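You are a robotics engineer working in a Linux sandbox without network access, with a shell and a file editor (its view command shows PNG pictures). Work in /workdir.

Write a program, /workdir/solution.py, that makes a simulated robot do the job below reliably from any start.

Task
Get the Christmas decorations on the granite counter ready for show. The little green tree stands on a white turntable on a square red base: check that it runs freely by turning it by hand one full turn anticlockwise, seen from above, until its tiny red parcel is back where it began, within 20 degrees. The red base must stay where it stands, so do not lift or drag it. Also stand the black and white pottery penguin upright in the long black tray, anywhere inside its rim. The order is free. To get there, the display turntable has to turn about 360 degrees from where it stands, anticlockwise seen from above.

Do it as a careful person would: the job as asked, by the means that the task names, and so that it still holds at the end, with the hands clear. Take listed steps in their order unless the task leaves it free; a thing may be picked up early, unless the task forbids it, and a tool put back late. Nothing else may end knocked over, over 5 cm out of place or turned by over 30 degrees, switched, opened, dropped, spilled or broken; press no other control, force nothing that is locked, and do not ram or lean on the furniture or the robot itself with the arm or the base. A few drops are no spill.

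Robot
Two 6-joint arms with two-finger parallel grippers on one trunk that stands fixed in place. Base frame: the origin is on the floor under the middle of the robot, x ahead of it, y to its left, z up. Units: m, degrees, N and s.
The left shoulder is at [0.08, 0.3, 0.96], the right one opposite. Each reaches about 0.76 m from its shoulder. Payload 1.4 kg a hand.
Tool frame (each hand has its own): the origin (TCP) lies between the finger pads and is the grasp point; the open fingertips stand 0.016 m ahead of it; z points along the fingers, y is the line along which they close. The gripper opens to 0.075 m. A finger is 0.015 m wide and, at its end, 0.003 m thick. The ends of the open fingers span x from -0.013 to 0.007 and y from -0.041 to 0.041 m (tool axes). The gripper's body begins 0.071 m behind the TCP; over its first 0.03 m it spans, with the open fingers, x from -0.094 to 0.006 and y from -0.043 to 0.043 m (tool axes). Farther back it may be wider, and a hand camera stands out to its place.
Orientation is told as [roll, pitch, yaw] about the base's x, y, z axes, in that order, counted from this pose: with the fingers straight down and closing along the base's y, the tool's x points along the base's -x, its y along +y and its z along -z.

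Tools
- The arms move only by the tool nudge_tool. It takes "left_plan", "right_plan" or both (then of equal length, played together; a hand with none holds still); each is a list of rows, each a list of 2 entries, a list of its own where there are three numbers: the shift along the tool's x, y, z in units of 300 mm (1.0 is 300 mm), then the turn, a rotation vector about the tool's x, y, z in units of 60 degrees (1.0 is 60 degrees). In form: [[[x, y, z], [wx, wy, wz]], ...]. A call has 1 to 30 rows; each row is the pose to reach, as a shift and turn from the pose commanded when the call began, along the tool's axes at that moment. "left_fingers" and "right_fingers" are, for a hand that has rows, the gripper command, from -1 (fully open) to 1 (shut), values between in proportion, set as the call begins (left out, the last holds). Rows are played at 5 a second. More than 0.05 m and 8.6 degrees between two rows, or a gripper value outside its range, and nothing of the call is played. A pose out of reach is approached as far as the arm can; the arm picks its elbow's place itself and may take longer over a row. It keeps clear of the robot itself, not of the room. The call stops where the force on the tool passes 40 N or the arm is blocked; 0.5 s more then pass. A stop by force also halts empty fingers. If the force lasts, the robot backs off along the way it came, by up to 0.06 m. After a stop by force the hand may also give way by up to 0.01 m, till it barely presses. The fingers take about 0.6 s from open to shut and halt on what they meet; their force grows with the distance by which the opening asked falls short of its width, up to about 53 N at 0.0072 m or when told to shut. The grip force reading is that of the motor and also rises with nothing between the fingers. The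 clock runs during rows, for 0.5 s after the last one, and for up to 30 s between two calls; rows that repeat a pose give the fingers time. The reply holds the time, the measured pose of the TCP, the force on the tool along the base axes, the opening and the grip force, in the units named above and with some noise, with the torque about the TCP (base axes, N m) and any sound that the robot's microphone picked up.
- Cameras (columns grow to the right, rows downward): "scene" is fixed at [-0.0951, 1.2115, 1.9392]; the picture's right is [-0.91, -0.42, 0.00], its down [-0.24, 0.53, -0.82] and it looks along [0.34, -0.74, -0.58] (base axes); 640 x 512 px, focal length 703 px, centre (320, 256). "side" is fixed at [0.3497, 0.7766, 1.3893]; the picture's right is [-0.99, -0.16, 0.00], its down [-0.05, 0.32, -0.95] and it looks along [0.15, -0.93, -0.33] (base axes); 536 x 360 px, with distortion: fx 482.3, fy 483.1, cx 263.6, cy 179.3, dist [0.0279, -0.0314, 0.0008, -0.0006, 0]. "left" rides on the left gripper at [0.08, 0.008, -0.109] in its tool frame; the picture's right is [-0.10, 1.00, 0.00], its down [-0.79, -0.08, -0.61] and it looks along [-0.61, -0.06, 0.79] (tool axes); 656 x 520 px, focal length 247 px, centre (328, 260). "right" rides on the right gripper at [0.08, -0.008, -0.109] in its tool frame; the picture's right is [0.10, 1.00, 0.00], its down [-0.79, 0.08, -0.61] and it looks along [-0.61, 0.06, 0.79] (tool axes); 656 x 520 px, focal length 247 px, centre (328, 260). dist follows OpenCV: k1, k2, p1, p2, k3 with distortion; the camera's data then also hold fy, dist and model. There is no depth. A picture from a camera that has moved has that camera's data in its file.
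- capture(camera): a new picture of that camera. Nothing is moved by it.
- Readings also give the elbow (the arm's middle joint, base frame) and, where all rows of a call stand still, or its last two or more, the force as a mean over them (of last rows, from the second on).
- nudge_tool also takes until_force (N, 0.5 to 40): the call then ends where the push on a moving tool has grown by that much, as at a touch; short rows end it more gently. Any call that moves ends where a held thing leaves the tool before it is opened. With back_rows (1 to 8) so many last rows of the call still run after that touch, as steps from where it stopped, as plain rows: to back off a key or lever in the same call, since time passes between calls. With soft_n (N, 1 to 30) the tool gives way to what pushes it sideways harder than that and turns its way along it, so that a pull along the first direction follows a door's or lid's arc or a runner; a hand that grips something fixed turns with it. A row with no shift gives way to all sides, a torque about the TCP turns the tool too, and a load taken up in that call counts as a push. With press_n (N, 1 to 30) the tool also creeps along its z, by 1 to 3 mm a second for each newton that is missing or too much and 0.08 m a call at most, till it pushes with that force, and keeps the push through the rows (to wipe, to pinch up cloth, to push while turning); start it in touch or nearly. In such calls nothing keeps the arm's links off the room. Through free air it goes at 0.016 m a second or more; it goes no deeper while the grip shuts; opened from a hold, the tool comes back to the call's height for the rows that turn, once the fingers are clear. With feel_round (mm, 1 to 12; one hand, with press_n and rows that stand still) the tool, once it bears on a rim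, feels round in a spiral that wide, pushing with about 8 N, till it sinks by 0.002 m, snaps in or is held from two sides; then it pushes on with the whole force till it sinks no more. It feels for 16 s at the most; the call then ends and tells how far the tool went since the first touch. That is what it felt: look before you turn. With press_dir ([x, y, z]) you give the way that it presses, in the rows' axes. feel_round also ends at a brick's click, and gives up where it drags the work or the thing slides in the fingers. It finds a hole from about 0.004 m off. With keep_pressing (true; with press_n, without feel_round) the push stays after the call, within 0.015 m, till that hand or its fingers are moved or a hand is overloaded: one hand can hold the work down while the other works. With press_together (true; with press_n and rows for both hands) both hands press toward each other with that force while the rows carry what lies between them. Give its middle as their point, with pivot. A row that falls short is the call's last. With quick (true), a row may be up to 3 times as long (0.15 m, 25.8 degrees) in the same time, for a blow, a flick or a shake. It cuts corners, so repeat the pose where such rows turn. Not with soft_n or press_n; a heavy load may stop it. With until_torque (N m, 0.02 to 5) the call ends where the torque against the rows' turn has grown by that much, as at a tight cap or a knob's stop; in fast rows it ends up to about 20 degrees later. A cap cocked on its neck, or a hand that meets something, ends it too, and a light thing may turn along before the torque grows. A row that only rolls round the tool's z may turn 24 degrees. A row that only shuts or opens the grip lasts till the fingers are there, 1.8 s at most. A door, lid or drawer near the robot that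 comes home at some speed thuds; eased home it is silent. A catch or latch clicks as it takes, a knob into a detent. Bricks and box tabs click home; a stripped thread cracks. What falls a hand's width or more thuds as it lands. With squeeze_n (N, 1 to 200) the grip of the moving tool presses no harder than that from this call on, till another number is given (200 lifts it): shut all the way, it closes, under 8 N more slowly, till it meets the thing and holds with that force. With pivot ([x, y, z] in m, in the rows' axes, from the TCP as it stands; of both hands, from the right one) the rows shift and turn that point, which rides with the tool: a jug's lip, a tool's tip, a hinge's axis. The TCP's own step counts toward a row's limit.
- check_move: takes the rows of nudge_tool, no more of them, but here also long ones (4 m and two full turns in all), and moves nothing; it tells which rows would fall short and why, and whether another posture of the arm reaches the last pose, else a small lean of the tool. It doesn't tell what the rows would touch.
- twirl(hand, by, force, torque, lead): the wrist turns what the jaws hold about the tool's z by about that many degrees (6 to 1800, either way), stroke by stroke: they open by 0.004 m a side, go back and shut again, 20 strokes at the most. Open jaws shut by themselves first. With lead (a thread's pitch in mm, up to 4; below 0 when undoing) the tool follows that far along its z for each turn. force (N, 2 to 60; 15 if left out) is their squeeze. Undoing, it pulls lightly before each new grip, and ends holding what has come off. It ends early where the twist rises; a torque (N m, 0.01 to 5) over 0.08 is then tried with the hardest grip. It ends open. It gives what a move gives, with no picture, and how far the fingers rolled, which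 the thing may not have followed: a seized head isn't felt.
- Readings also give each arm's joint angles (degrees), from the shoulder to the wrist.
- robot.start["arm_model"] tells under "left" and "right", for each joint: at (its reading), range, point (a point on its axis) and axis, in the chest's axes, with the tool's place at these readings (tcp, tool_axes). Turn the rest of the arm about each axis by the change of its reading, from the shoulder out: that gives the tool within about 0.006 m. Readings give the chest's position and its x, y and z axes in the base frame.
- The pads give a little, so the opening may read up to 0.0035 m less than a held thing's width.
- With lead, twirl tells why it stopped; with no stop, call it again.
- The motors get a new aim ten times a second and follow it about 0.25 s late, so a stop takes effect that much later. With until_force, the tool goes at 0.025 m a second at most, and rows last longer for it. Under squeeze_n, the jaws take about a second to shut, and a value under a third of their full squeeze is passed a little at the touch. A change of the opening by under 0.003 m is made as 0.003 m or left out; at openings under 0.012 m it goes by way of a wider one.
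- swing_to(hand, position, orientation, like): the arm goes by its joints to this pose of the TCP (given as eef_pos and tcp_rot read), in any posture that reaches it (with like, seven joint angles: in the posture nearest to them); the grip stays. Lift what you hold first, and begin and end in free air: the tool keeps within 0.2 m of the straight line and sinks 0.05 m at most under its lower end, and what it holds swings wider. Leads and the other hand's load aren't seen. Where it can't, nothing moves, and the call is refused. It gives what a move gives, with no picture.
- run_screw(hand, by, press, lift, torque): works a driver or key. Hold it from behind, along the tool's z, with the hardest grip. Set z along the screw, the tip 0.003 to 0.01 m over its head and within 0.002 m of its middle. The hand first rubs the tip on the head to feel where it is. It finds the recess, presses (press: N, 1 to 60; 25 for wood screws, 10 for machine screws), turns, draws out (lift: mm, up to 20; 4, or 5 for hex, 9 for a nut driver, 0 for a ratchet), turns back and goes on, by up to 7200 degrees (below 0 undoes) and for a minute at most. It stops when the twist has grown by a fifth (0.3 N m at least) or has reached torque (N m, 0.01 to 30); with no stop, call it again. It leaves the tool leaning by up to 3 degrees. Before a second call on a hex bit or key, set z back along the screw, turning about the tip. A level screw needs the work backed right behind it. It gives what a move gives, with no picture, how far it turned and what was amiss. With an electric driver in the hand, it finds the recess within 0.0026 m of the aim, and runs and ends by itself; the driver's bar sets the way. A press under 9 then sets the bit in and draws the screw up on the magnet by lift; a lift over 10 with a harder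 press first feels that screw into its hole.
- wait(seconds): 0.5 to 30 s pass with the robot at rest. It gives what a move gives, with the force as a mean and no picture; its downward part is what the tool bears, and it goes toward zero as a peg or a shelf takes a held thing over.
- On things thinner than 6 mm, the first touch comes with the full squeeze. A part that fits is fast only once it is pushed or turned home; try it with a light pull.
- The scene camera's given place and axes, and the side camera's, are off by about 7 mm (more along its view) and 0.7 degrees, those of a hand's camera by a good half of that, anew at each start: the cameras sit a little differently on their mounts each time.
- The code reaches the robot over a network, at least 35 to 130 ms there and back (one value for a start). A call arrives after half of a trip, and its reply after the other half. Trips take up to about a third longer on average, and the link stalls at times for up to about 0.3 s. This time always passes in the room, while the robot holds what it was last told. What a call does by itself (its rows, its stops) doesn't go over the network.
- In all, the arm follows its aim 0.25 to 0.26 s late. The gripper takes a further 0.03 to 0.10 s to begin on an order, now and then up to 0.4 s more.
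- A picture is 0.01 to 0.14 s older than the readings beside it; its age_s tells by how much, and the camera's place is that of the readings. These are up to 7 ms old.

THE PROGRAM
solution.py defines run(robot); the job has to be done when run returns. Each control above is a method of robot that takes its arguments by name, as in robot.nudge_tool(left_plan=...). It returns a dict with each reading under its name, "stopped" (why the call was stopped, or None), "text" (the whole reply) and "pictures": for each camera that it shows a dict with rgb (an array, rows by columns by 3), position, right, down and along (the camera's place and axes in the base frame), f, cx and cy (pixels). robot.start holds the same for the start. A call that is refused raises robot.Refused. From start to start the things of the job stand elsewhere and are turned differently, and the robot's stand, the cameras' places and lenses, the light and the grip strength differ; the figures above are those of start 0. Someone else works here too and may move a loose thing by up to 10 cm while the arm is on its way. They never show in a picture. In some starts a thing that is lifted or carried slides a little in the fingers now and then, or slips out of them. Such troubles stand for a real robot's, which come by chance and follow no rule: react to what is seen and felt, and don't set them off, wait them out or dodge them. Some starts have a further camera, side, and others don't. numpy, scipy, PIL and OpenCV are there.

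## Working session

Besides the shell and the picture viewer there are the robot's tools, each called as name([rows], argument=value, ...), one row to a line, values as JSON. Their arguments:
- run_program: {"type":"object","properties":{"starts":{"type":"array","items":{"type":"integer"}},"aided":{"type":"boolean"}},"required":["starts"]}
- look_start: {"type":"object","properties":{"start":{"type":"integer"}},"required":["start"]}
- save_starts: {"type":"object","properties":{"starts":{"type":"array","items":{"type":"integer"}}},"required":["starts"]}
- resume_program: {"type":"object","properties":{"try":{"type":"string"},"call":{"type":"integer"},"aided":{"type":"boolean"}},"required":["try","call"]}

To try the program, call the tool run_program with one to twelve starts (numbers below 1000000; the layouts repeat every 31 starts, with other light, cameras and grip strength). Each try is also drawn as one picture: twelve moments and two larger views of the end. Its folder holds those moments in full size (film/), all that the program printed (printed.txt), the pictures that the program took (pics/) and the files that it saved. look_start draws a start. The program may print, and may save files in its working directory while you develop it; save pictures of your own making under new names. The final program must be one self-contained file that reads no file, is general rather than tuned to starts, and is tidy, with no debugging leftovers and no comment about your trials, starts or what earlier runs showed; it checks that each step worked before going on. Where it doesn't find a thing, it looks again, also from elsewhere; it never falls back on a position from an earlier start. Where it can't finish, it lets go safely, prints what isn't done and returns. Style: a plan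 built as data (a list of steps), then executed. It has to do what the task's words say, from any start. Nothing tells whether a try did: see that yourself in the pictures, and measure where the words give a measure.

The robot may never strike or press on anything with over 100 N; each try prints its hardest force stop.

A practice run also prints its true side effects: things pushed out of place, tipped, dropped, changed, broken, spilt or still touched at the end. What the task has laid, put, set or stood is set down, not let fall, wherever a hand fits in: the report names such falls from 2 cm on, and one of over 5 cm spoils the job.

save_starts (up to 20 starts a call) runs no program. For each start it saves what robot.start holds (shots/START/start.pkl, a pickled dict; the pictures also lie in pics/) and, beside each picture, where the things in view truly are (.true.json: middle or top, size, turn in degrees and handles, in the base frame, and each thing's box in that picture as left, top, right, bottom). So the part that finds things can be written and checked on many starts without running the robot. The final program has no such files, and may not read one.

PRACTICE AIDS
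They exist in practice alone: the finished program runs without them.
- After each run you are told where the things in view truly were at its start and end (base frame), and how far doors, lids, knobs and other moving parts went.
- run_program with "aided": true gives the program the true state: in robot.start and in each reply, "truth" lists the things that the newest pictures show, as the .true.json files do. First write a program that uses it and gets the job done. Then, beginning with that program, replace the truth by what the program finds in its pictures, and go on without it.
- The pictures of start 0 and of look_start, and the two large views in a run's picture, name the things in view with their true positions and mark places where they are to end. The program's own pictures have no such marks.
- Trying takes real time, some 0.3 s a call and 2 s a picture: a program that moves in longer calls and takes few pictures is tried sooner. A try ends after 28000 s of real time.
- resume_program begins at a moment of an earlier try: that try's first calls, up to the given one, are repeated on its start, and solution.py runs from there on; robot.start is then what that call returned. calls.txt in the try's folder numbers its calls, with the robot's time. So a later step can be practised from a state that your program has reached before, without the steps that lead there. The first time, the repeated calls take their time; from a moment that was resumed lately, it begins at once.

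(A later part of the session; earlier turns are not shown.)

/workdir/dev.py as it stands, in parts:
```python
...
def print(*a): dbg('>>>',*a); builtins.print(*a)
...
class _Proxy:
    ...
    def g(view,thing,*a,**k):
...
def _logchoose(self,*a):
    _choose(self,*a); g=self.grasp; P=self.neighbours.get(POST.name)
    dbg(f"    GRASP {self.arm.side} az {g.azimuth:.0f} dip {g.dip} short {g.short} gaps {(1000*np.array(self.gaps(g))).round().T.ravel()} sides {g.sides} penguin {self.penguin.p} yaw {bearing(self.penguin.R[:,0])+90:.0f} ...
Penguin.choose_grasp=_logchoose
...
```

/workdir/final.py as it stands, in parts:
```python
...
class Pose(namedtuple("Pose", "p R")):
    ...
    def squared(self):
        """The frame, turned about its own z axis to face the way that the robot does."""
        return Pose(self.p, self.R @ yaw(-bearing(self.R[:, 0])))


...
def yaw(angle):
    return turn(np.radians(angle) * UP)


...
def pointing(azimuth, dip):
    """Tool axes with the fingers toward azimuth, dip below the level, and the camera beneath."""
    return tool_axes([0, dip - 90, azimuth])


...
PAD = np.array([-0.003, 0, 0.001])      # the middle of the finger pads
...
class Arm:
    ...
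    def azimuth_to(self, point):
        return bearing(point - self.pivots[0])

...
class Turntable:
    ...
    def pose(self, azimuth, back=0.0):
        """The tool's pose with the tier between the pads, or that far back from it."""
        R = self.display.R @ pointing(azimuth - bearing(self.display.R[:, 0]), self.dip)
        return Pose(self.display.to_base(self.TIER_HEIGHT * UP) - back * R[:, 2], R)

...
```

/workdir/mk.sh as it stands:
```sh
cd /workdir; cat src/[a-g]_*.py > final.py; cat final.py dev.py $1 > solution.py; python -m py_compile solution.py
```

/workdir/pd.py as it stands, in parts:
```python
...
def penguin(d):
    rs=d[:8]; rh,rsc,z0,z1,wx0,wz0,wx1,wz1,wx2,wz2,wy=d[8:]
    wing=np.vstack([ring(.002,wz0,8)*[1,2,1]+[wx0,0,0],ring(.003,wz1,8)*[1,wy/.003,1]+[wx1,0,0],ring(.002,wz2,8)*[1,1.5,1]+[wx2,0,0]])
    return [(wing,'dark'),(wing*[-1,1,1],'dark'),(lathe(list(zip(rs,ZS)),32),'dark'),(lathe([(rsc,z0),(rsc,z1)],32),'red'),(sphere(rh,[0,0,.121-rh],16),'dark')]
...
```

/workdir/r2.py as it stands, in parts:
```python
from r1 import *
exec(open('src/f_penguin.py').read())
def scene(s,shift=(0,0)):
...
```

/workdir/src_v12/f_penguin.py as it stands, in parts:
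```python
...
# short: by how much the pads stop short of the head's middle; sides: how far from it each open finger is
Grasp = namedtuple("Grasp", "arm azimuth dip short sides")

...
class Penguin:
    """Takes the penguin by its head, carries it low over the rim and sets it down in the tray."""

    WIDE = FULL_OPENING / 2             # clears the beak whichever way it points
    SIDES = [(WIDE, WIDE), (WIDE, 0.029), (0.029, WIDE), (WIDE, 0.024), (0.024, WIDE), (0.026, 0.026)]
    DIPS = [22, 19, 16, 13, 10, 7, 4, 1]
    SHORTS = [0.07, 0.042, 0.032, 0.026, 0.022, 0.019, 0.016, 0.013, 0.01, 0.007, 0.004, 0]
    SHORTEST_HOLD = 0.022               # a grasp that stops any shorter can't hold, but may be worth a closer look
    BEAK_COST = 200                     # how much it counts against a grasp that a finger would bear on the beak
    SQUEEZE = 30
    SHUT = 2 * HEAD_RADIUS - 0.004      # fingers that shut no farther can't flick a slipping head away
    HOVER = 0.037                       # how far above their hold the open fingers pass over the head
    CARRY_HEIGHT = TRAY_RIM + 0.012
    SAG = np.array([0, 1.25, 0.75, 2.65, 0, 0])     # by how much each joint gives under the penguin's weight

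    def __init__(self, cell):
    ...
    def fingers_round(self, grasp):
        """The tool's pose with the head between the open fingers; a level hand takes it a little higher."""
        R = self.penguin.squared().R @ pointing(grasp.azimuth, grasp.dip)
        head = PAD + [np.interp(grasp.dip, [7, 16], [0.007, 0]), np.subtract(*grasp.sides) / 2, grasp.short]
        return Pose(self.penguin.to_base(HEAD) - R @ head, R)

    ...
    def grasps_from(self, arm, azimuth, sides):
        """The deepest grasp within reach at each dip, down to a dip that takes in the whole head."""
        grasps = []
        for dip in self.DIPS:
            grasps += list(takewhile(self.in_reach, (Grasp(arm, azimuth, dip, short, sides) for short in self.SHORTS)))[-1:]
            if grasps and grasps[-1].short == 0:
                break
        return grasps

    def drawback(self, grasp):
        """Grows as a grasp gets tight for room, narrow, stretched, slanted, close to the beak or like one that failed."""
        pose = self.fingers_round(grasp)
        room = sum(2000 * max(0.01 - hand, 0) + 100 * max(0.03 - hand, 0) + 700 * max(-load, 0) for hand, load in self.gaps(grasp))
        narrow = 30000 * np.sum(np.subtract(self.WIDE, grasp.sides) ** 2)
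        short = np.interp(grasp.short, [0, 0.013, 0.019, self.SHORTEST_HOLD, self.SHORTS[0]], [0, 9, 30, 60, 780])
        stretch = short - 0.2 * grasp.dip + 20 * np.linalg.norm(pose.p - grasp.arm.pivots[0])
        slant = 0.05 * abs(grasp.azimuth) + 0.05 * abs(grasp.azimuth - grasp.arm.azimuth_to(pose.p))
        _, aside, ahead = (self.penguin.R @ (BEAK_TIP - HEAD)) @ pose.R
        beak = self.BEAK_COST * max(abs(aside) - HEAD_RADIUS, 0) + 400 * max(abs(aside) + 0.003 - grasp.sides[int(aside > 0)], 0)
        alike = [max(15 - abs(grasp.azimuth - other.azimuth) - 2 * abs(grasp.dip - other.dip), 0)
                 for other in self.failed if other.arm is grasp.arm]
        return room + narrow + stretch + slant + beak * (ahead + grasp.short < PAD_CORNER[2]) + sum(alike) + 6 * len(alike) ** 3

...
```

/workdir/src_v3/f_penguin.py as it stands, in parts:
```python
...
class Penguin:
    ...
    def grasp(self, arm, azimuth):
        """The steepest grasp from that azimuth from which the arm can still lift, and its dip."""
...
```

View /workdir/runs/073_start262/film.png

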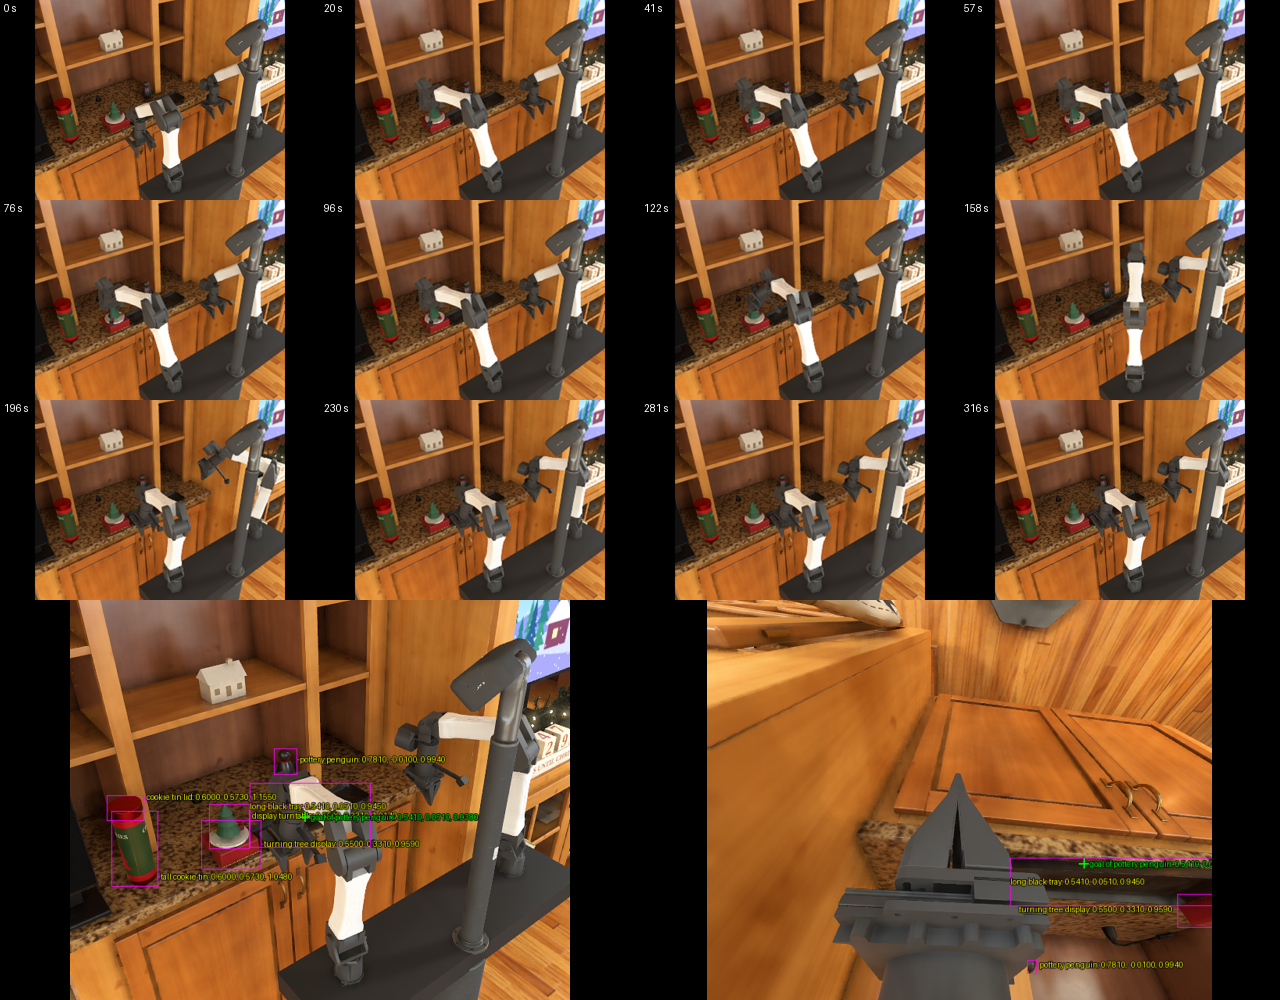

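```bash
cd /workdir && cat > k3.py <<'E'
import glob,re,numpy as np,os
rows=[]
for f in sorted(glob.glob('runs/*/out.txt')):
    L=open(f).read().split('\n')
    if any('RESUMED' in l for l in L[:3]): continue
    G=[(i,m) for i,l in enumerate(L) for m in [re.search(r'GRASP (\w+) az (\S+) dip (\S+) short (\S+) gaps .* penguin \[(.*?)\]',l)] if m]
    if not G: continue
    mv=[i for i,l in enumerate(L) if 'no longer where it stood' in l and 'penguin' in l]
    if mv:
        b=[m for i,m in G if i<mv[0]]; a=[m for i,m in G if i>mv[0]][:5]
        if not b: continue
        p0=np.array(b[-1][5].split(),float)
        if a:
            p1=np.array(a[-1][5].split(),float); d=min(np.hypot(p1[0]-.06,p1[1]-s) for s in (.3,-.3))
            print(f.split('/')[1],p0[:2].round(3),'->',p1[:2].round(3),'dist %.3f'%d,a[-1][1],'dip',a[-1][3],'short',a[-1][4],'NOTDONE' if any('Not done' in l for l in L) else '')
        else: print(f.split('/')[1],p0[:2].round(3),'-> ?','NOTDONE' if any('Not done' in l for l in L) else '')
    rows.append(f)
print(len(rows))
E
python k3.py
```

```text
011_start2 [ 0.682 -0.064] -> [ 0.692 -0.006] dist 0.697 right dip 19 short 0 
012_start21 [ 0.744 -0.121] -> ? NOTDONE
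012_start25 [ 0.742 -0.15 ] -> [ 0.766 -0.086] dist 0.737 right dip 8 short 0.002 
012_start30 [ 0.672 -0.134] -> [ 0.71  -0.226] dist 0.654 right dip 22 short 0 NOTDONE
012_start5 [ 0.683 -0.002] -> [0.751 0.016] dist 0.747 left dip 4 short 0.006 
013_start26 [0.721 0.002] -> ? NOTDONE
013_start30 [ 0.679 -0.144] -> [ 0.677 -0.218] dist 0.622 right dip 22 short 0 
018_start10 [ 0.691 -0.028] -> [ 0.691 -0.028] dist 0.687 left dip 13 short 0 
018_start13 [0.726 0.056] -> [0.79  0.126] dist 0.750 left dip 8 short 0.008 
018_start26 [ 0.743 -0.024] -> [0.722 0.001] dist 0.726 left dip 13 short 0.004 NOTDONE
018_start6 [0.678 0.01 ] -> [0.679 0.01 ] dist 0.684 left dip 19 short 0 NOTDONE
020_start26 [ 0.751 -0.021] -> ? NOTDONE
020_start6 [0.679 0.01 ] -> [ 0.765 -0.007] dist 0.764 left dip 3 short 0.022 NOTDONE
023_start0 [ 0.678 -0.069] -> [ 0.736 -0.026] dist 0.729 right dip 6 short 0.009 
024_start38 [ 0.74  -0.162] -> [ 0.744 -0.07 ] dist 0.721 right dip 13 short 0 
024_start57 [ 0.74  -0.026] -> ? NOTDONE
024_start61 [ 0.67  -0.133] -> [ 0.7   -0.201] dist 0.647 right dip 22 short 0 
030_start26 [ 0.729 -0.002] -> ? 
031_start2 [ 0.683 -0.064] -> [ 0.759 -0.072] dist 0.735 right dip 2 short 0.007 
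032_start2 [ 0.684 -0.065] -> [ 0.759 -0.073] dist 0.735 right dip 2 short 0 
033_start2 [ 0.684 -0.064] -> [ 0.758 -0.072] dist 0.734 right dip 7 short 0.013 
034_start26 [ 0.75 -0.02] -> [0.774 0.042] dist 0.759 left dip 1 short 0.004 
036_start88 [ 0.748 -0.012] -> [ 0.776 -0.012] dist 0.772 right dip 1 short 0.032 NOTDONE
037_start119 [ 0.748 -0.012] -> [ 0.74  -0.006] dist 0.741 right dip 13 short 0.013 
038_start219 [ 0.694 -0.07 ] -> [ 0.748 -0.004] dist 0.748 right dip 1 short 0.004 
038_start222 [ 0.687 -0.002] -> [0.667 0.05 ] dist 0.656 left dip 22 short 0 
038_start224 [ 0.738 -0.16 ] -> [ 0.764 -0.103] dist 0.731 right dip 16 short 0.01 
038_start226 [ 0.681 -0.066] -> [ 0.701 -0.158] dist 0.657 right dip 22 short 0 
040_start231 [0.688 0.026] -> [0.78  0.046] dist 0.764 left dip 1 short 0.013 
040_start236 [ 0.685 -0.03 ] -> [ 0.667 -0.086] dist 0.643 right dip 22 short 0 
040_start239 [ 0.683 -0.03 ] -> [0.712 0.011] dist 0.713 left dip 19 short 0.004 
046_start243 [ 0.75 -0.01] -> [0.817 0.048] dist 0.798 left dip 1 short 0.042 NOTDONE
048_start219 [ 0.685 -0.064] -> [0.716 0.036] dist 0.707 left dip 19 short 0 
048_start227 [ 0.648 -0.004] -> [0.73 0.04] dist 0.718 left dip 19 short 0.007 
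048_start30 [ 0.673 -0.127] -> [ 0.676 -0.222] dist 0.621 right dip 22 short 0 
048_start7 [ 0.738 -0.159] -> [ 0.743 -0.098] dist 0.713 right dip 16 short 0 NOTDONE
053_start9 [ 0.688 -0.076] -> [ 0.685 -0.143] dist 0.645 right dip 22 short 0 
073_start254 [0.678 0.011] -> [0.769 0.005] dist 0.768 left dip 1 short 0.022 
073_start262 [0.688 0.026] -> ? NOTDONE
156
```

```bash
cd /workdir && python - <<'E'
import re
p='src/f_penguin.py'; s=open(p).read()
s=s.replace('''Grasp = namedtuple("Grasp", "arm azimuth dip short sides")''','''Grasp = namedtuple("Grasp", "arm azimuth dip short sides roll", defaults=[0])''')
s=s.replace('''    DIPS = [22, 19, 16, 13, 10, 7, 4, 1]
''','''    DIPS = [22, 19, 16, 13, 10, 7, 4, 1]
    ROLLS = [0, 35, -35]                # a rolled hand reaches farther and holds its camera higher
''')
s=s.replace('''        R = self.penguin.squared().R @ pointing(grasp.azimuth, grasp.dip)
        head = PAD''','''        R = self.penguin.squared().R @ pointing(grasp.azimuth, grasp.dip) @ yaw(grasp.roll)
        head = PAD''')
s=s.replace('''        grasps = []
        for dip in self.DIPS:
            grasps += list(takewhile(self.in_reach, (Grasp(arm, azimuth, dip, short, sides) for short in self.SHORTS)))[-1:]
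            if grasps and grasps[-1].short == 0:
                break
        return grasps
''','''        grasps = []
        for roll in self.ROLLS:
            for dip in self.DIPS:
                deepest = list(takewhile(self.in_reach, (Grasp(arm, azimuth, dip, short, sides, roll) for short in self.SHORTS)))[-1:]
                grasps += deepest
                if deepest and deepest[0].short == 0:
                    break
        return grasps
''')
s=s.replace('''        slant = 0.05 * abs(grasp.azimuth) + 0.05 * abs(grasp.azimuth - grasp.arm.azimuth_to(pose.p))''','''        slant = 0.05 * abs(grasp.azimuth) + 0.05 * abs(grasp.azimuth - grasp.arm.azimuth_to(pose.p)) + 0.6 * abs(grasp.roll)''')
open(p,'w').write(s)
p='dev.py'; s=open(p).read()
s=s.replace("dip {g.dip} short","dip {g.dip} roll {g.roll} short")
open(p,'w').write(s)
E
grep -n "no longer" -A4 runs/036_start88/out.txt | head -20; grep -n "no longer" -A4 runs/046_start243/out.txt | head; grep -n "no longer" -A4 runs/020_start6/out.txt | head; grep -n "no longer" -A4 runs/073_start254/out.txt | head -7;  grep -n "no longer" -A4 runs/040_start231/out.txt | head -7; cat xx.py | head -3; ls runs/036_start88 runs/020_start6
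```

```text
19:>>> Approach: the penguin is no longer where it stood.
20-#10 t=46.1 withdraw/let_go r at [ 0.6141 -0.0091  1.1495] dip 5 az 6 lag [ 3.7 -0.5 -7.7] [-0.9  0.7  0.3] F [5.5, 3.7, 1.8] w 0.0612 g 0.1 el 66.6 
21-#11 t=51.4 withdraw/park_all/park r at [ 0.3101 -0.2099  1.0022] dip 79 az -0 lag [0.1 0.1 2.2] [-0.1 -0.9  0.3] F [-0.3, -0.6, 1.9] w 0.0612 g 0.1 el 100.2 
22-#12 t=53.6 survey/seek/bring r at [ 0.3094 -0.2106  1.001 ] dip 79 az -1 lag [-0.6 -0.6  1. ] [-0.2 -0.7  0.3] F [-1.7, -0.1, -0.5] w 0.0 g 44.9 el 100.4 
23-#13 t=56.7 survey/seek/bring r at [ 0.3811 -0.1712  1.1472] dip 42 az 12 lag [ 1.1 -1.2 -2.8] [-0.1  0.8 -0.3] F [1.0, 0.3, -0.3] w 0.0 g 44.7 el 84.6 
--
40:>>> Approach: the penguin is no longer where it stood.
41-#21 t=93.9 withdraw/let_go r at [ 0.61   -0.0233  1.1657] dip 6 az 12 lag [ 3.7 -0.5 -7. ] [-0.7  0.7 -0. ] F [5.4, 2.5, 2.0] w 0.0614 g 0.1 el 67.5 
42-#22 t=98.9 withdraw/park_all/park r at [ 0.3109 -0.2105  1.0023] dip 79 az 0 lag [ 0.9 -0.5  2.3] [ 0.  -1.   0.3] F [-0.3, 0.5, 1.7] w 0.0614 g 0.1 el 100.1 
43-#23 t=101.1 survey/seek/bring r at [ 0.3097 -0.2103  1.0011] dip 79 az -0 lag [-0.3 -0.3  1.1] [-0.1 -0.6  0.2] F [0.0, -0.6, 0.8] w 0.0 g 44.8 el 100.3 
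44-#24 t=104.1 survey/seek/bring r at [ 0.3799 -0.171   1.1432] dip 42 az 12 lag [-0.1 -1.  -6.8] [-0.3  1.3 -0.4] F [-0.2, -1.0, -2.5] w 0.0 g 44.1 el 85.3 
--
61:>>> Approach: the penguin is no longer where it stood.
62-#32 t=138.9 withdraw/let_go r at [ 0.6113 -0.035   1.1511] dip 11 az 18 lag [ 2.9  0.3 -8.4] [-0.7  0.9 -0. ] F [6.2, 2.9, 2.5] w 0.0617 g 0.1 el 67.9 
63-#33 t=143.7 withdraw/park_all/park r at [ 0.3114 -0.2085  1.0025] dip 79 az 0 lag [1.4 1.5 2.5] [ 0.  -0.9  0.3] F [-0.7, 0.1, 1.5] w 0.0617 g 0.0 el 99.8 
64->>> Not done: stand the penguin in the tray.
80:>>> Approach: the penguin is no longer where it stood.
81-#64 t=165.9 withdraw/let_go r at [ 0.6157 -0.007   1.1427] dip 4 az 6 lag [ 2.9  0.5 -9. ] [-0.7  0.9 -0. ] F [5.6, 2.9, 2.3] w 0.0611 g 0.1 el 68.4 
82-#65 t=171.2 withdraw/park_all/park r at [ 0.3108 -0.2097  1.0014] dip 79 az 0 lag [0.8 0.3 1.4] [ 0.  -0.9  0.5] F [-2.7, -0.5, -0.5] w 0.0611 g 0.0 el 100.2 
83-#66 t=173.4 survey/seek/bring r at [ 0.31   -0.2102  0.9998] dip 80 az -0 lag [ 0.  -0.2 -0.2] [-0.1 -0.3  0.3] F [-0.1, 1.3, 0.5] w 0.0 g 44.2 el 100.3 
84-#67 t=176.4 survey/seek/bring r at [ 0.3788 -0.1699  1.1446] dip 42 az 12 lag [-1.2  0.1 -5.4] [-0.2  1.1 -0.4] F [-0.2, -0.7, -3.2] w 0.0 g 44.4 el 85.2 
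--
105:>>> Approach: the penguin is no longer where it stood.
106-#79 t=224.5 withdraw/let_go l at [0.7118 0.0978 1.1143] dip 4 az -30 lag [  2.8  -2.  -11.5] [0.2 1.2 0.1] F [5.8, -1.8, 1.6] w 0.0749 g 0.1 el 56.6 
107-#80 t=230.2 withdraw/park_all/park l at [0.3107 0.2701 1.0026] dip 79 az 1 lag [0.7 0.1 2.6] [ 0.1 -0.7  0. ] F [0.6, -0.3, 0.7] w 0.0749 g 0.0 el 102.7 
108-#81 t=231.9 survey/seek/bring r at [ 0.3109 -0.2105  1.0014] dip 80 az -1 lag [ 0.9 -0.5  1.4] [-0.2 -0.3  0.2] F [-0.5, 0.8, 0.9] w 0.0 g 44.6 el 99.7 
18:>>> Approach: the penguin is no longer where it stood.
19-#10 t=50.6 withdraw/let_go l at [0.5445 0.0986 1.1153] dip 27 az -30 lag [ 2.7 -2.7 -1.3] [ 0.1 -0.2  0.1] F [3.9, -2.4, 0.8] w 0.0664 g 0.1 el 78.1 
20-#11 t=55.2 withdraw/park_all/park l at [0.3107 0.2694 1.0044] dip 79 az 1 lag [ 0.7 -0.6  4.4] [ 0.2 -0.8 -0.1] F [0.0, -1.1, 1.5] w 0.0664 g 0.0 el 102.4 
21-#12 t=57.1 survey/seek/bring r at [ 0.3099 -0.2106  1.0003] dip 80 az -0 lag [-0.1 -0.6  0.3] [-0.1 -0.3  0.2] F [0.2, 0.1, 0.5] w 0.0 g 39.0 el 100.3 
22-#13 t=60.1 survey/seek/bring r at [ 0.3795 -0.1714  1.1448] dip 46 az 12 lag [-0.5 -1.4 -5.2] [ 0.1  1.  -0.2] F [-1.5, -0.9, -2.5] w 0.0 g 40.0 el 79.4 
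--
43:>>> Approach: the penguin is no longer where it stood.
44-#25 t=113.8 withdraw/let_go l at [0.6949 0.0495 1.087 ] dip 9 az -24 lag [  0.   -2.4 -22.4] [0.9 2.5 0.3] F [-3.7, 1.5, -3.3] w 0.0613 g 0.0 el 57.4 
45-#26 t=119.5 withdraw/park_all/park l at [0.3103 0.2697 1.0013] dip 79 az 1 lag [ 0.3 -0.3  1.3] [ 0.3 -0.6 -0.2] F [-2.4, 0.1, -0.7] w 0.0613 g 0.0 el 103.0 
46-#27 t=121.4 survey/seek/bring r at [ 0.3096 -0.2109  1.0002] dip 80 az -1 lag [-0.4 -0.9  0.2] [-0.3 -0.2  0.3] F [0.4, -0.1, 1.2] w 0.0 g 40.1 el 100.3 
70:>>> Approach: the penguin is no longer where it stood.
71-#57 t=153.6 withdraw/let_go l at [0.5378 0.0906 1.1116] dip 26 az -30 lag [ 3.8 -1.3 -1.5] [-0.2 -0.1  0.1] F [3.2, -2.3, 2.8] w 0.0749 g 0.0 el 82.5 
72-#58 t=158.1 withdraw/park_all/park l at [0.3118 0.2686 1.0035] dip 79 az 1 lag [ 1.8 -1.4  3.5] [ 0.3 -1.  -0.1] F [-0.6, -1.1, 0.6] w 0.0749 g 0.0 el 102.4 
73-#59 t=159.9 survey/look_over/seek/views/bring r at [ 0.3112 -0.2102  1.002 ] dip 79 az 0 lag [ 1.2 -0.2  2. ] [ 0.  -0.7  0.1] F [-1.2, 0.5, 0.8] w 0.0 g 37.9 el 99.9 
74-#60 t=163.0 survey/look_over/seek/views/bring r at [ 0.3778 -0.1704  1.1459] dip 42 az 12 lag [-2.2 -0.4 -4.1] [-0.1  1.  -0.4] F [-0.1, -1.5, -2.0] w 0.0 g 37.6 el 85.2 
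20:>>> Approach: the penguin is no longer where it stood.
21-#12 t=57.0 withdraw/let_go l at [0.5946 0.0577 1.1011] dip 24 az -18 lag [ 2.7  0.2 -7.6] [ 0.4  0.9 -0.2] F [5.9, -2.8, 3.1] w 0.0751 g 0.1 el 66.6 
22-#13 t=62.1 withdraw/park_all/park l at [0.3099 0.2699 1.0035] dip 79 az 1 lag [-0.1 -0.1  3.5] [ 0.2 -0.9  0.1] F [1.2, -0.7, 1.7] w 0.0751 g 0.1 el 102.8 
23-#14 t=63.9 survey/seek/bring r at [ 0.3106 -0.21    1.0007] dip 79 az -0 lag [0.6 0.  0.7] [-0.1 -0.6  0.2] F [-1.1, 1.0, -0.3] w 0.0 g 35.8 el 100.2 
24-#15 t=67.0 survey/seek/bring r at [ 0.3788 -0.1707  1.1428] dip 42 az 12 lag [-1.2 -0.7 -7.2] [-0.2  1.4 -0.4] F [-0.9, -0.1, -2.8] w 0.0 g 36.1 el 85.5 


import re,glob
runs/020_start6:
calls.txt
film
film.png
log.pkl
out.txt
pics
printed.txt
solution.py
start.pkl

runs/036_start88:
calls.txt
film
film.png
log.pkl
out.txt
pics
printed.txt
solution.py
start.pkl
```

```bash
cd /workdir && cat >> resume_from.txt <<'E'
046_start243 230.2
036_start88 51.4
020_start6 55.2
073_start254 158.1
040_start231 62.1
073_start262 191.5
E
sh mk.sh xx.py; cat lg.sh
```

```text
cut -c1-${2:-235} runs/$1/out.txt | grep -v "bring \|park\|find tray\|post:\|tree display"
```

resume_program(try="046_start243", call=80)

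```text
start 243: the program ran to its end; ended at 334 s after 33 calls; force stops 0; side effects: none; picture: runs/074_start243/film.png
truly, at the start (base frame, m): display turntable middle [0.6, 0.331, 1.014], turned to 0.0 degrees (shut 0.0, open 360.0); pottery penguin middle [0.738, -0.011, 0.994], turned -157.0 degrees; black tray top [0.59, 0.008, 0.938], turned -89.0 degrees; turning tree display middle [0.6, 0.332, 0.959], turned -90.0 degrees; left stocking holder middle [0.295, -0.49, 0.893], turned -90.0 degrees; stocking loop middle [0.26, -0.491, 0.844], turned -91.0 degrees; long black tray middle [0.59, 0.008, 0.945], turned -89.0 degrees; tall cookie tin middle [0.65, 0.577, 1.048], turned -90.0 degrees; left christmas stocking middle [0.262, -0.488, 0.558], its own corners [[0.299, -0.392, 0.457], [0.246, -0.53, 0.342], [0.217, -0.602, 0.735], [0.262, -0.488, 0.821]], 20% lying open; near cupboard left door middle [0.543, 0.448, 0.509], turned to 0.0 degrees (shut 0.0, open 88.0); near cupboard right door middle [0.543, -0.07, 0.509], turned to 0.0 degrees (shut 0.0, open 88.0)
truly, at the end (base frame, m): display turntable middle [0.6, 0.331, 1.014], turned to 358.7 degrees (shut 0.0, open 360.0); pottery penguin middle [0.592, 0.127, 0.998], turned -151.0 degrees; black tray top [0.59, 0.008, 0.938], turned -89.0 degrees; left stocking holder middle [0.295, -0.49, 0.893], turned -90.0 degrees; turning tree display middle [0.6, 0.332, 0.959], turned -90.0 degrees; stocking loop middle [0.26, -0.491, 0.844], turned -91.0 degrees; long black tray middle [0.59, 0.008, 0.945], turned -89.0 degrees
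truly, parts that move: display turntable turns from 0 (shut) to 360 (open) degrees: 0 at the start, 0 to 358.7 on the way, 358.7 at the end; near cupboard left door turns from 0 (shut) to 88 (open) degrees: 0 at the start, 0 to 0 on the way, 0 at the end; near cupboard right door turns from 0 (shut) to 88 (open) degrees: 0 at the start, 0 to 0 on the way, 0 at the end
The penguin stands in the tray, 7 mm from its middle line.
```

```bash
cd /workdir && sh lg.sh 074_start243 225
```

```text
RESUMED 046_start243 230.2
    find penguin: [0.814  0.0459 0.9652] tilt 2 q 0.96 l 0.88 yaw 150 head in tool [-253.   124.3  403.8] | true None None None
    GRASP left az -30 dip 1 roll 35 short 0.042 gaps [ 10.  11.  91.   8. 116.  82.] sides (0.029, 0.0375) penguin [0.8214 0.0497 0.9647] yaw 153 place [0.6151 0.1109 0.9593] post [-0.06  -0.126 -0.   ]
    find penguin: [0.7842 0.0615 0.9074] tilt 4 q 0.96 l 0.83 yaw -151 head in tool [-88.1  42.5 361.9] | true None None None
    GRASP left az -24 dip 4 roll 35 short 0 gaps [  9.  44.  56.   8. 113.  79.] sides (0.0375, 0.0375) penguin [0.7712 0.0624 0.9175] yaw 206 place [0.589  0.1342 0.9217] post [-0.053 -0.117 -0.004]
#8 t=276.8 approach l at [0.6646 0.1038 1.0619] dip 21 az -23 lag [-3.4 -0.5 -0.7] [0.  0.7 0.3] F [-5.9, 1.1, -1.7] w 0.0749 g 0.1 el 67.9 
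    find penguin: [0.791  0.0592 0.9165] tilt 3 q 0.93 l 0.54 yaw -151 head in tool [ -3.4   9.8 145.8] | true None None None
    GRASP left az -30 dip 1 roll 35 short 0.019 gaps [  2.  32.  66.   8. 112.  80.] sides (0.0375, 0.0375) penguin [0.791  0.0592 0.9165] yaw 209 place [0.6093 0.1305 0.9322] post [-0.053 -0.117 -0.003]
#10 t=282.7 approach l at [0.7349 0.0847 1.0628] dip 4 az -30 lag [-2.5 -0.5  2.8] [0.2 0.2 0.1] F [-6.4, 0.7, -0.8] w 0.0749 g 0.1 el 59.6 
    follow penguin: [0.7941 0.06   0.92  ] tilt 3 q 0.87 l 0.33 yaw -151 head in tool [ 33.6 -17.4  70. ] | true None None None
    GRASP left az -30 dip 1 roll 35 short 0.016 gaps [  5.  32.  64.   8. 113.  80.] sides (0.0375, 0.0375) penguin [0.7941 0.06   0.92  ] yaw 209 place [0.6122 0.1315 0.9319] post [-0.053 -0.117 -0.002]
#12 t=286.9 approach l at [0.7696 0.0652 1.0634] dip 3 az -30 lag [-0.5  2.1  8.7] [-0.1 -0.6 -0.3] F [-2.0, 0.7, 1.0] w 0.0749 g 0.2 el 30.5 
    follow penguin: [0.7949 0.0568 0.9228] tilt 3 q 0.81 l 0.27 yaw -151 head in tool [ 32.4 -20.5  32.2] | true None None None
    GRASP left az -30 dip 1 roll 35 short 0.019 gaps [  2.  32.  66.   8. 112.  80.] sides (0.0375, 0.0375) penguin [0.7949 0.0568 0.9228] yaw 209 place [0.613  0.1284 0.9353] post [-0.053 -0.117 -0.003]
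#14 t=290.9 reach_head l at [0.7794 0.0614 1.0333] dip 3 az -30 lag [-0.9  1.2  7.6] [-0.1 -0.  -0. ] F [-0.8, 1.2, 1.5] w 0.0749 g 0.1 el 28.9 
    follow penguin: [0.7971 0.0554 0.9235] tilt 2 q 0.71 l 0.28 yaw -151 head in tool [ 7.3 -3.7 22. ] | true None None None
#16 t=294.5 grip l at [0.7797 0.0601 1.0321] dip 2 az -30 lag [-0.6 -0.1  6.4] [-0.1 -0.5 -0.2] F [-4.1, 1.4, -0.6] w 0.0396 g 28.1 el 29.3 
    follow penguin: [0.7973 0.0558 0.9243] tilt 2 q 0.72 l 0.32 yaw -152 head in tool [ 7.8 -0.  21.7] | true None None None
#18 t=298.0 lift/bring_foot l at [0.7699 0.0638 1.0496] dip 4 az -30 lag [  4.   -1.1 -51. ] [ 1.8  5.7 -0.3] F [6.3, -2.1, -3.6] w 0.0393 g 27.3 el 31.2 
    follow penguin: [0.7846 0.0597 0.941 ] tilt 4 q 0.74 l 0.26 yaw -152 head in tool [ 7.8 -0.  21.9] | true None None None
#20 t=301.0 lift/bring_foot l at [0.764  0.0655 1.0775] dip 3 az -30 lag [  3.9  -0.4 -51.7] [1.8 6.3 0. ] F [3.0, -0.9, -4.2] w 0.0393 g 27.5 el 30.6 
    follow penguin: [0.7803 0.061  0.9692] tilt 3 q 0.75 l 0.30 yaw -152 head in tool [ 7.8 -0.  22. ] | true None None None
#22 t=306.8 carry/bring_foot l at [0.5855 0.1343 1.0647] dip 3 az -30 lag [  0.2  -2.2 -34.1] [1.3 6.  0.2] F [4.8, -3.1, -1.2] w 0.0393 g 27.2 el 114.5 
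    follow penguin: [0.602  0.1299 0.9562] tilt 3 q 0.74 l 0.48 yaw -152 head in tool [ 7.8 -0.4 22.6] | true None None None
#24 t=311.0 set_down l at [0.5863 0.1346 1.0343] dip 3 az -30 lag [ -2.9   0.2 -18.3] [0.8 4.  0. ] F [0.8, -0.2, -0.1] w 0.0393 g 27.0 el 118.2 
#25 t=312.8 set_down/lower l at [0.5862 0.1344 1.0338] dip 2 az -30 lag [ -3.   -0.  -13.8] [0.6 3.3 0. ] F [0.2, 0.2, 0.5] w 0.0393 g 26.7 el 118.7 
#26 t=314.6 set_down/lower l at [0.5871 0.1342 1.0334] dip 1 az -30 lag [-2.1 -0.2 -9.2] [0.4 2.5 0. ] F [0.7, -0.3, 0.7] w 0.0393 g 26.9 el 119.1 
#27 t=316.3 set_down/lower l at [0.5864 0.1338 1.0331] dip 1 az -30 lag [-0.7 -0.4 -0.3] [ 0.  -0.2 -0. ] F [0.2, 0.2, -0.3] w 0.0393 g 26.9 el 119.3 
    follow penguin: [0.6041 0.1298 0.9253] tilt 3 q 0.72 l 0.53 yaw -151 head in tool [ 8.1 -0.3 22.3] | true None None None
#29 t=318.7 let_go l at [0.5863 0.1334 1.0331] dip 1 az -30 lag [-0.8 -0.8 -0.3] [ 0.  -0.2 -0.1] F [0.0, -0.1, 0.1] w 0.0749 g 0.1 el 119.3 
#30 t=322.7 let_go l at [0.5333 0.1636 1.0895] dip 1 az -30 lag [ 3.  -1.2  1.1] [-0.2 -0.3  0.1] F [4.1, -1.4, 0.4] w 0.0749 g 0.1 el 125.9 
    find penguin: [0.5906 0.1297 0.9072] tilt 6 q 0.96 l 0.57 yaw -153 head in tool [-42.7 -94.  267.1] | true None None None
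>>> The penguin stands in the tray, 7 mm from its middle line.
TRUTH None
```

resume_program(try="036_start88", call=11)

```text
start 88: the program ran to its end; ended at 218 s after 47 calls; force stops 0; side effects: none; picture: runs/075_start88/film.png
truly, at the start (base frame, m): display turntable middle [0.6, 0.331, 1.014], turned to 0.0 degrees (shut 0.0, open 360.0); pottery penguin middle [0.738, -0.011, 0.994], turned -157.0 degrees; black tray top [0.59, 0.008, 0.938], turned -89.0 degrees; turning tree display middle [0.6, 0.332, 0.959], turned -90.0 degrees; left stocking holder middle [0.295, -0.49, 0.893], turned -90.0 degrees; stocking loop middle [0.26, -0.491, 0.844], turned -91.0 degrees; long black tray middle [0.59, 0.008, 0.945], turned -89.0 degrees; tall cookie tin middle [0.65, 0.577, 1.048], turned -90.0 degrees; left christmas stocking middle [0.262, -0.488, 0.558], its own corners [[0.299, -0.392, 0.457], [0.246, -0.53, 0.342], [0.217, -0.602, 0.735], [0.262, -0.488, 0.821]], 20% lying open; near cupboard left door middle [0.543, 0.448, 0.509], turned to 0.0 degrees (shut 0.0, open 88.0); near cupboard right door middle [0.543, -0.07, 0.509], turned to 0.0 degrees (shut 0.0, open 88.0)
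truly, at the end (base frame, m): display turntable middle [0.6, 0.331, 1.014], turned to 0.0 degrees (shut 0.0, open 360.0); pottery penguin middle [0.586, -0.023, 0.998], turned -155.0 degrees; black tray top [0.59, 0.008, 0.938], turned -89.0 degrees; turning tree display middle [0.6, 0.332, 0.959], turned -90.0 degrees; left stocking holder middle [0.295, -0.49, 0.893], turned -90.0 degrees; stocking loop middle [0.26, -0.491, 0.844], turned -91.0 degrees; long black tray middle [0.59, 0.008, 0.945], turned -89.0 degrees; tall cookie tin middle [0.65, 0.577, 1.048], turned -90.0 degrees; near cupboard left door middle [0.543, 0.448, 0.509], turned to 0.0 degrees (shut 0.0, open 88.0)
truly, parts that move: display turntable turns from 0 (shut) to 360 (open) degrees: 0 at the start, 0 to 0 on the way, 0 at the end; near cupboard left door turns from 0 (shut) to 88 (open) degrees: 0 at the start, 0 to 0 on the way, 0 at the end; near cupboard right door turns from 0 (shut) to 88 (open) degrees: 0 at the start, 0 to 0 on the way, 0 at the end
Reach head: something holds the hand back.
The penguin stands in the tray, 8 mm from its middle line.
```

```bash
cd /workdir && sh lg.sh 075_start88 215 | grep -v "set_down\|let_go"
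```

```text
RESUMED 036_start88 51.4
    find penguin: [ 0.7737 -0.0182  0.9598] tilt 2 q 0.98 l 0.57 yaw -154 head in tool [-217.1   71.6  366.9] | true None None None
    GRASP right az 6 dip 1 roll 35 short 0.01 gaps [  8. 203.   4.   8. 248.  -0.] sides (0.024, 0.0375) penguin [ 0.7688 -0.0207  0.9625] yaw 207 place [ 0.6106 -0.0373  0.962 ] post [-0.006 -0.056  0.002]
    find penguin: [ 0.7605 -0.0161  0.9616] tilt 1 q 0.94 l 0.80 yaw -156 head in tool [-108.1  -37.7  309.9] | true None None None
    GRASP right az 12 dip 1 roll 35 short 0.026 gaps [ 18. 219.   3.   8. 252.  -2.] sides (0.024, 0.0375) penguin [ 0.7758 -0.0125  0.9543] yaw 203 place [ 0.6107 -0.0476  0.9628] post [-0.009 -0.058  0.002]
#6 t=88.7 approach r at [ 0.6446 -0.0166  1.1343] dip 21 az 12 lag [-3.1  2.2  5.5] [-0.  -0.5  0.6] F [1.5, 1.1, 2.2] w 0.0614 g 0.1 el 31.6 
    find penguin: [ 0.7514 -0.0119  0.9554] tilt 3 q 0.87 l 0.89 yaw -159 head in tool [ 19.6 -36.8 121.7] | true None None None
    GRASP right az 0 dip 10 roll 35 short 0.016 gaps [ 25. 187.  10.   8. 239.   6.] sides (0.024, 0.0375) penguin [ 0.7514 -0.0119  0.9554] yaw 201 place [ 0.5871 -0.0118  0.9506] post [-0.009 -0.059 -0.001]
#8 t=96.4 approach r at [0.6768 0.0029 1.092 ] dip 8 az -0 lag [-2.9 -2.8  7.3] [0.4 0.1 0.1] F [-2.9, -2.9, 0.2] w 0.0614 g 0.0 el 52.9 
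    follow penguin: [ 0.734  -0.0054  0.9549] tilt 3 q 0.90 l 0.78 yaw -159 head in tool [ 16.  -26.2  58.5] | true None None None
    GRASP right az 0 dip 13 roll 35 short 0.013 gaps [ 29. 186.   8.   8. 237.   7.] sides (0.024, 0.0375) penguin [ 0.734  -0.0054  0.9549] yaw 201 place [ 0.5697 -0.0053  0.9523] post [-0.009 -0.058 -0.002]
#10 t=100.1 approach r at [ 0.6951 -0.0003  1.1011] dip 11 az 1 lag [-3.   0.5  8.3] [-0.1 -0.9  0. ] F [-7.9, -5.0, -1.9] w 0.0614 g 0.1 el 32.5 
    follow penguin: [ 0.7381 -0.0071  0.9545] tilt 3 q 0.90 l 0.95 yaw -159 head in tool [ 23.5 -31.5  47.7] | true None None None
    GRASP right az 0 dip 10 roll 35 short 0.007 gaps [ 20. 187.   3.   8. 237.   7.] sides (0.024, 0.0375) penguin [ 0.7381 -0.0071  0.9545] yaw 201 place [ 0.5738 -0.007   0.9522] post [-0.009 -0.058 -0.002]
#12 t=104.4 reach_head r at [0.7229 0.0011 1.0952] dip 5 az 1 lag [-7.   6.6 35.6] [ 1.9 -3.1  0.7] F [-0.1, 2.3, 4.4] w 0.0614 g 0.1 el 29.9 
>>> Reach head: something holds the hand back.
    find penguin: [ 0.7788 -0.0158  0.9601] tilt 1 q 0.96 l 0.56 yaw -162 head in tool [-219.2   71.9  369.1] | true None None None
    GRASP right az 6 dip 1 roll 35 short 0.01 gaps [  7. 203.   5.   8. 249.  -0.] sides (0.024, 0.0375) penguin [ 0.77   -0.0192  0.9624] yaw 205 place [ 0.6109 -0.036   0.9617] post [-0.008 -0.057  0.002]
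    find penguin: [ 0.7605 -0.0156  0.9617] tilt 1 q 0.94 l 0.82 yaw -156 head in tool [-105.3  -37.7  309.7] | true None None None
    GRASP right az 12 dip 1 roll 35 short 0.026 gaps [ 16. 218.   3.   8. 252.  -2.] sides (0.024, 0.0375) penguin [ 0.7769 -0.0115  0.9542] yaw 202 place [ 0.6107 -0.0468  0.9628] post [-0.01  -0.059  0.002]
#20 t=150.5 approach r at [ 0.6466 -0.0144  1.1307] dip 21 az 12 lag [-1.7  3.4  2.4] [-0.2 -0.4  0.7] F [-5.5, -2.7, -2.8] w 0.0617 g 0.1 el 30.4 
    find penguin: [ 0.7514 -0.011   0.9556] tilt 3 q 0.85 l 0.85 yaw -158 head in tool [ 17.  -36.1 118. ] | true None None None
    GRASP right az 6 dip 7 roll 0 short 0.016 gaps [  5. 220.   2.   8. 246.   3.] sides (0.024, 0.0375) penguin [ 0.7514 -0.011   0.9556] yaw 202 place [ 0.5855 -0.0284  0.9504] post [-0.01  -0.059 -0.001]
#22 t=159.6 approach r at [ 0.673  -0.002   1.1106] dip 3 az 6 lag [-0.6 -1.   8.6] [ 0.6 -0.5 -0. ] F [1.0, 0.1, 1.2] w 0.0617 g 0.0 el 55.1 
    follow penguin: [ 0.7355 -0.0034  0.9549] tilt 3 q 0.96 l 0.35 yaw -158 head in tool [ 51.9 -12.2  60.2] | true None None None
    GRASP right az 6 dip 7 roll -35 short 0.01 gaps [  6. 207.   8.   8. 244.   4.] sides (0.024, 0.0375) penguin [ 0.7355 -0.0034  0.9549] yaw 202 place [ 0.5696 -0.0207  0.9508] post [-0.01  -0.059 -0.002]
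#24 t=164.2 approach r at [0.7002 0.003  1.0952] dip 4 az 6 lag [-0.2 -2.2  7.9] [ 0.8 -0.6 -0.1] F [4.1, 2.7, 1.9] w 0.0617 g 0.1 el 29.2 
    follow penguin: [ 0.7338 -0.0004  0.955 ] tilt 5 q 0.73 l 0.54 yaw -155 head in tool [37.7 11.  29.4] | true None None None
    GRASP right az 6 dip 13 roll 0 short 0.013 gaps [ 15. 220.  -1.   8. 243.   5.] sides (0.024, 0.0375) penguin [ 0.7338 -0.0004  0.955 ] yaw 205 place [ 0.568  -0.0175  0.9472] post [-0.01  -0.059 -0.003]
#26 t=169.8 reach_head r at [ 0.6972 -0.0034  1.0979] dip 8 az 6 lag [-1.3  2.3  1.5] [-0.3  0.   0.1] F [-4.2, -1.8, -1.0] w 0.0617 g 0.1 el 27.5 
#27 t=174.6 reach_head r at [0.7138 0.0012 1.0513] dip 10 az 6 lag [-0.7  1.   8.2] [-0.2 -0.4 -0.2] F [-6.7, -4.3, -0.7] w 0.0617 g 0.1 el 29.0 
    follow penguin: [ 0.7376 -0.0036  0.9545] tilt 4 q 0.84 l 0.52 yaw -159 head in tool [ -6.7 -10.   15.2] | true None None None
#29 t=179.8 reach_head r at [ 0.7113 -0.0015  1.0566] dip 10 az 7 lag [-3.1  1.2 10.1] [ 0.  -0.6  0.1] F [-3.3, -0.6, 0.2] w 0.0617 g 0.0 el 32.8 
    follow penguin: [ 0.7374 -0.0048  0.9545] tilt 4 q 0.87 l 0.47 yaw -158 head in tool [-2.  -9.1 19.1] | true None None None
#31 t=182.4 grip r at [ 0.7134 -0.0029  1.0546] dip 9 az 6 lag [-1.  -0.2  8.1] [ 0.3 -0.7 -0.1] F [-4.1, -2.4, 0.1] w 0.0521 g 26.2 el 32.5 
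    follow penguin: [ 0.7376 -0.0034  0.9544] tilt 4 q 0.84 l 0.43 yaw -158 head in tool [-3.4 -5.7 17.2] | true None None None
#33 t=186.3 lift/bring_foot r at [ 0.7    -0.0076  1.0993] dip 9 az 7 lag [  0.3   2.5 -34.3] [-2.1  4.2  0.4] F [6.7, 3.2, -0.7] w 0.0521 g 25.8 el 30.2 
    follow penguin: [ 0.7275 -0.0064  1.    ] tilt 5 q 0.86 l 0.38 yaw -156 head in tool [-4.3 -5.5 19. ] | true None None None
#35 t=191.4 carry/bring_foot r at [ 0.5539 -0.0213  1.0899] dip 9 az 7 lag [  0.8  -0.3 -30.2] [-3.3  4.1  0.4] F [4.2, 2.9, -1.1] w 0.0521 g 26.1 el 93.5 
    follow penguin: [ 0.5764 -0.0227  0.989 ] tilt 4 q 0.78 l 0.17 yaw -159 head in tool [-2.6 -6.3 15.7] | true None None None
    follow penguin: [ 0.5794 -0.0202  0.9552] tilt 2 q 0.76 l 0.21 yaw -159 head in tool [-2.6 -6.8 18.5] | true None None None
    find penguin: [ 0.6087 -0.0333  0.9586] tilt 3 q 0.90 l 0.51 yaw -151 head in tool [-98.6  90.3 244. ] | true None None None
>>> The penguin stands in the tray, 8 mm from its middle line.
TRUTH None
```

resume_program(try="020_start6", call=11)

```text
start 6: the program ran to its end; ended at 316 s after 55 calls; force stops 0; side effects: none; picture: runs/076_start6/film.png
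truly, at the start (base frame, m): display turntable middle [0.55, 0.267, 1.014], turned to 0.0 degrees (shut 0.0, open 360.0); pottery penguin middle [0.678, 0.005, 0.994], turned -160.0 degrees; black tray top [0.55, -0.047, 0.938], turned -90.0 degrees; left stocking holder middle [0.245, -0.49, 0.893], turned -90.0 degrees; turning display switch middle [0.545, 0.331, 0.958], slid to 0.0 (shut 0.0, open 0.01); turning tree display middle [0.55, 0.268, 0.959], turned -90.0 degrees; stocking loop middle [0.21, -0.491, 0.844], turned -91.0 degrees; long black tray middle [0.55, -0.047, 0.945], turned -90.0 degrees; tall cookie tin middle [0.6, 0.512, 1.048], turned -90.0 degrees; left christmas stocking middle [0.212, -0.488, 0.558], its own corners [[0.249, -0.392, 0.457], [0.196, -0.53, 0.342], [0.167, -0.602, 0.735], [0.212, -0.488, 0.821]], 20% lying open
truly, at the end (base frame, m): display turntable middle [0.55, 0.267, 1.014], turned to 0.0 degrees (shut 0.0, open 360.0); pottery penguin middle [0.762, -0.008, 0.994], turned -141.0 degrees; black tray top [0.55, -0.047, 0.938], turned -90.0 degrees; turning tree display middle [0.55, 0.268, 0.959], turned -90.0 degrees; turning display switch middle [0.545, 0.331, 0.958], slid to 0.0 (shut 0.0, open 0.01); long black tray middle [0.55, -0.047, 0.945], turned -90.0 degrees; left stocking holder middle [0.245, -0.49, 0.893], turned -90.0 degrees; stocking loop middle [0.21, -0.491, 0.844], turned -91.0 degrees; tall cookie tin middle [0.6, 0.512, 1.048], turned -90.0 degrees; cookie tin lid middle [0.6, 0.512, 1.155], turned -90.0 degrees
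truly, parts that move: display turntable turns from 0 (shut) to 360 (open) degrees: 0 at the start, 0 to 0 on the way, 0 at the end; turning display switch slides from 0 (shut) to 10 (open) mm: 0 at the start, 0 to 0 on the way, 0 at the end
Approach: the penguin is out of the left arm's reach.
Approach: the penguin is out of the left arm's reach.
Approach: the penguin is out of the left arm's reach.
Approach: the penguin is no longer where it stood.
Not done: stand the penguin in the tray.
```

resume_program(try="073_start254", call=58)

```text
start 254: the program ran to its end; ended at 444 s after 78 calls; force stops 0; side effects: none; picture: runs/077_start254/film.png
truly, at the start (base frame, m): display turntable middle [0.55, 0.267, 1.014], turned to 0.0 degrees (shut 0.0, open 360.0); pottery penguin middle [0.678, 0.005, 0.994], turned -160.0 degrees; black tray top [0.55, -0.047, 0.938], turned -90.0 degrees; left stocking holder middle [0.245, -0.49, 0.893], turned -90.0 degrees; turning display switch middle [0.545, 0.331, 0.958], slid to 0.0 (shut 0.0, open 0.01); turning tree display middle [0.55, 0.268, 0.959], turned -90.0 degrees; long black tray middle [0.55, -0.047, 0.945], turned -90.0 degrees; tall cookie tin middle [0.6, 0.512, 1.048], turned -90.0 degrees; left christmas stocking middle [0.212, -0.488, 0.558], its own corners [[0.249, -0.392, 0.457], [0.196, -0.53, 0.342], [0.167, -0.602, 0.735], [0.212, -0.488, 0.821]], 20% lying open
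truly, at the end (base frame, m): display turntable middle [0.551, 0.269, 1.014], turned to 361.7 degrees (shut 0.0, open 360.0); pottery penguin middle [0.549, 0.07, 0.998], turned -160.0 degrees; black tray top [0.547, -0.047, 0.938], turned -89.0 degrees; turning tree display middle [0.55, 0.27, 0.959], turned -90.0 degrees; turning display switch middle [0.545, 0.333, 0.958], slid to 0.0 (shut 0.0, open 0.01); long black tray middle [0.547, -0.047, 0.945], turned -89.0 degrees; left stocking holder middle [0.245, -0.49, 0.893], turned -90.0 degrees; tall cookie tin middle [0.6, 0.512, 1.048], turned -90.0 degrees; cookie tin lid middle [0.6, 0.512, 1.155], turned -90.0 degrees
truly, parts that move: display turntable turns from 0 (shut) to 360 (open) degrees: 0 at the start, 0 to 361.7 on the way, 361.7 at the end; turning display switch slides from 0 (shut) to 10 (open) mm: 0 at the start, 0 to 0 on the way, 0 at the end
Lift: the left arm fell short (stopped in row 13 (left hand): the held thing left the tool; the commanded pose is now the measured one).
Lift: the left arm fell short (stopped in row 15 (left hand): the held thing left the tool; the commanded pose is now the measured one).
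The penguin stands in the tray, 3 mm from its middle line.
```

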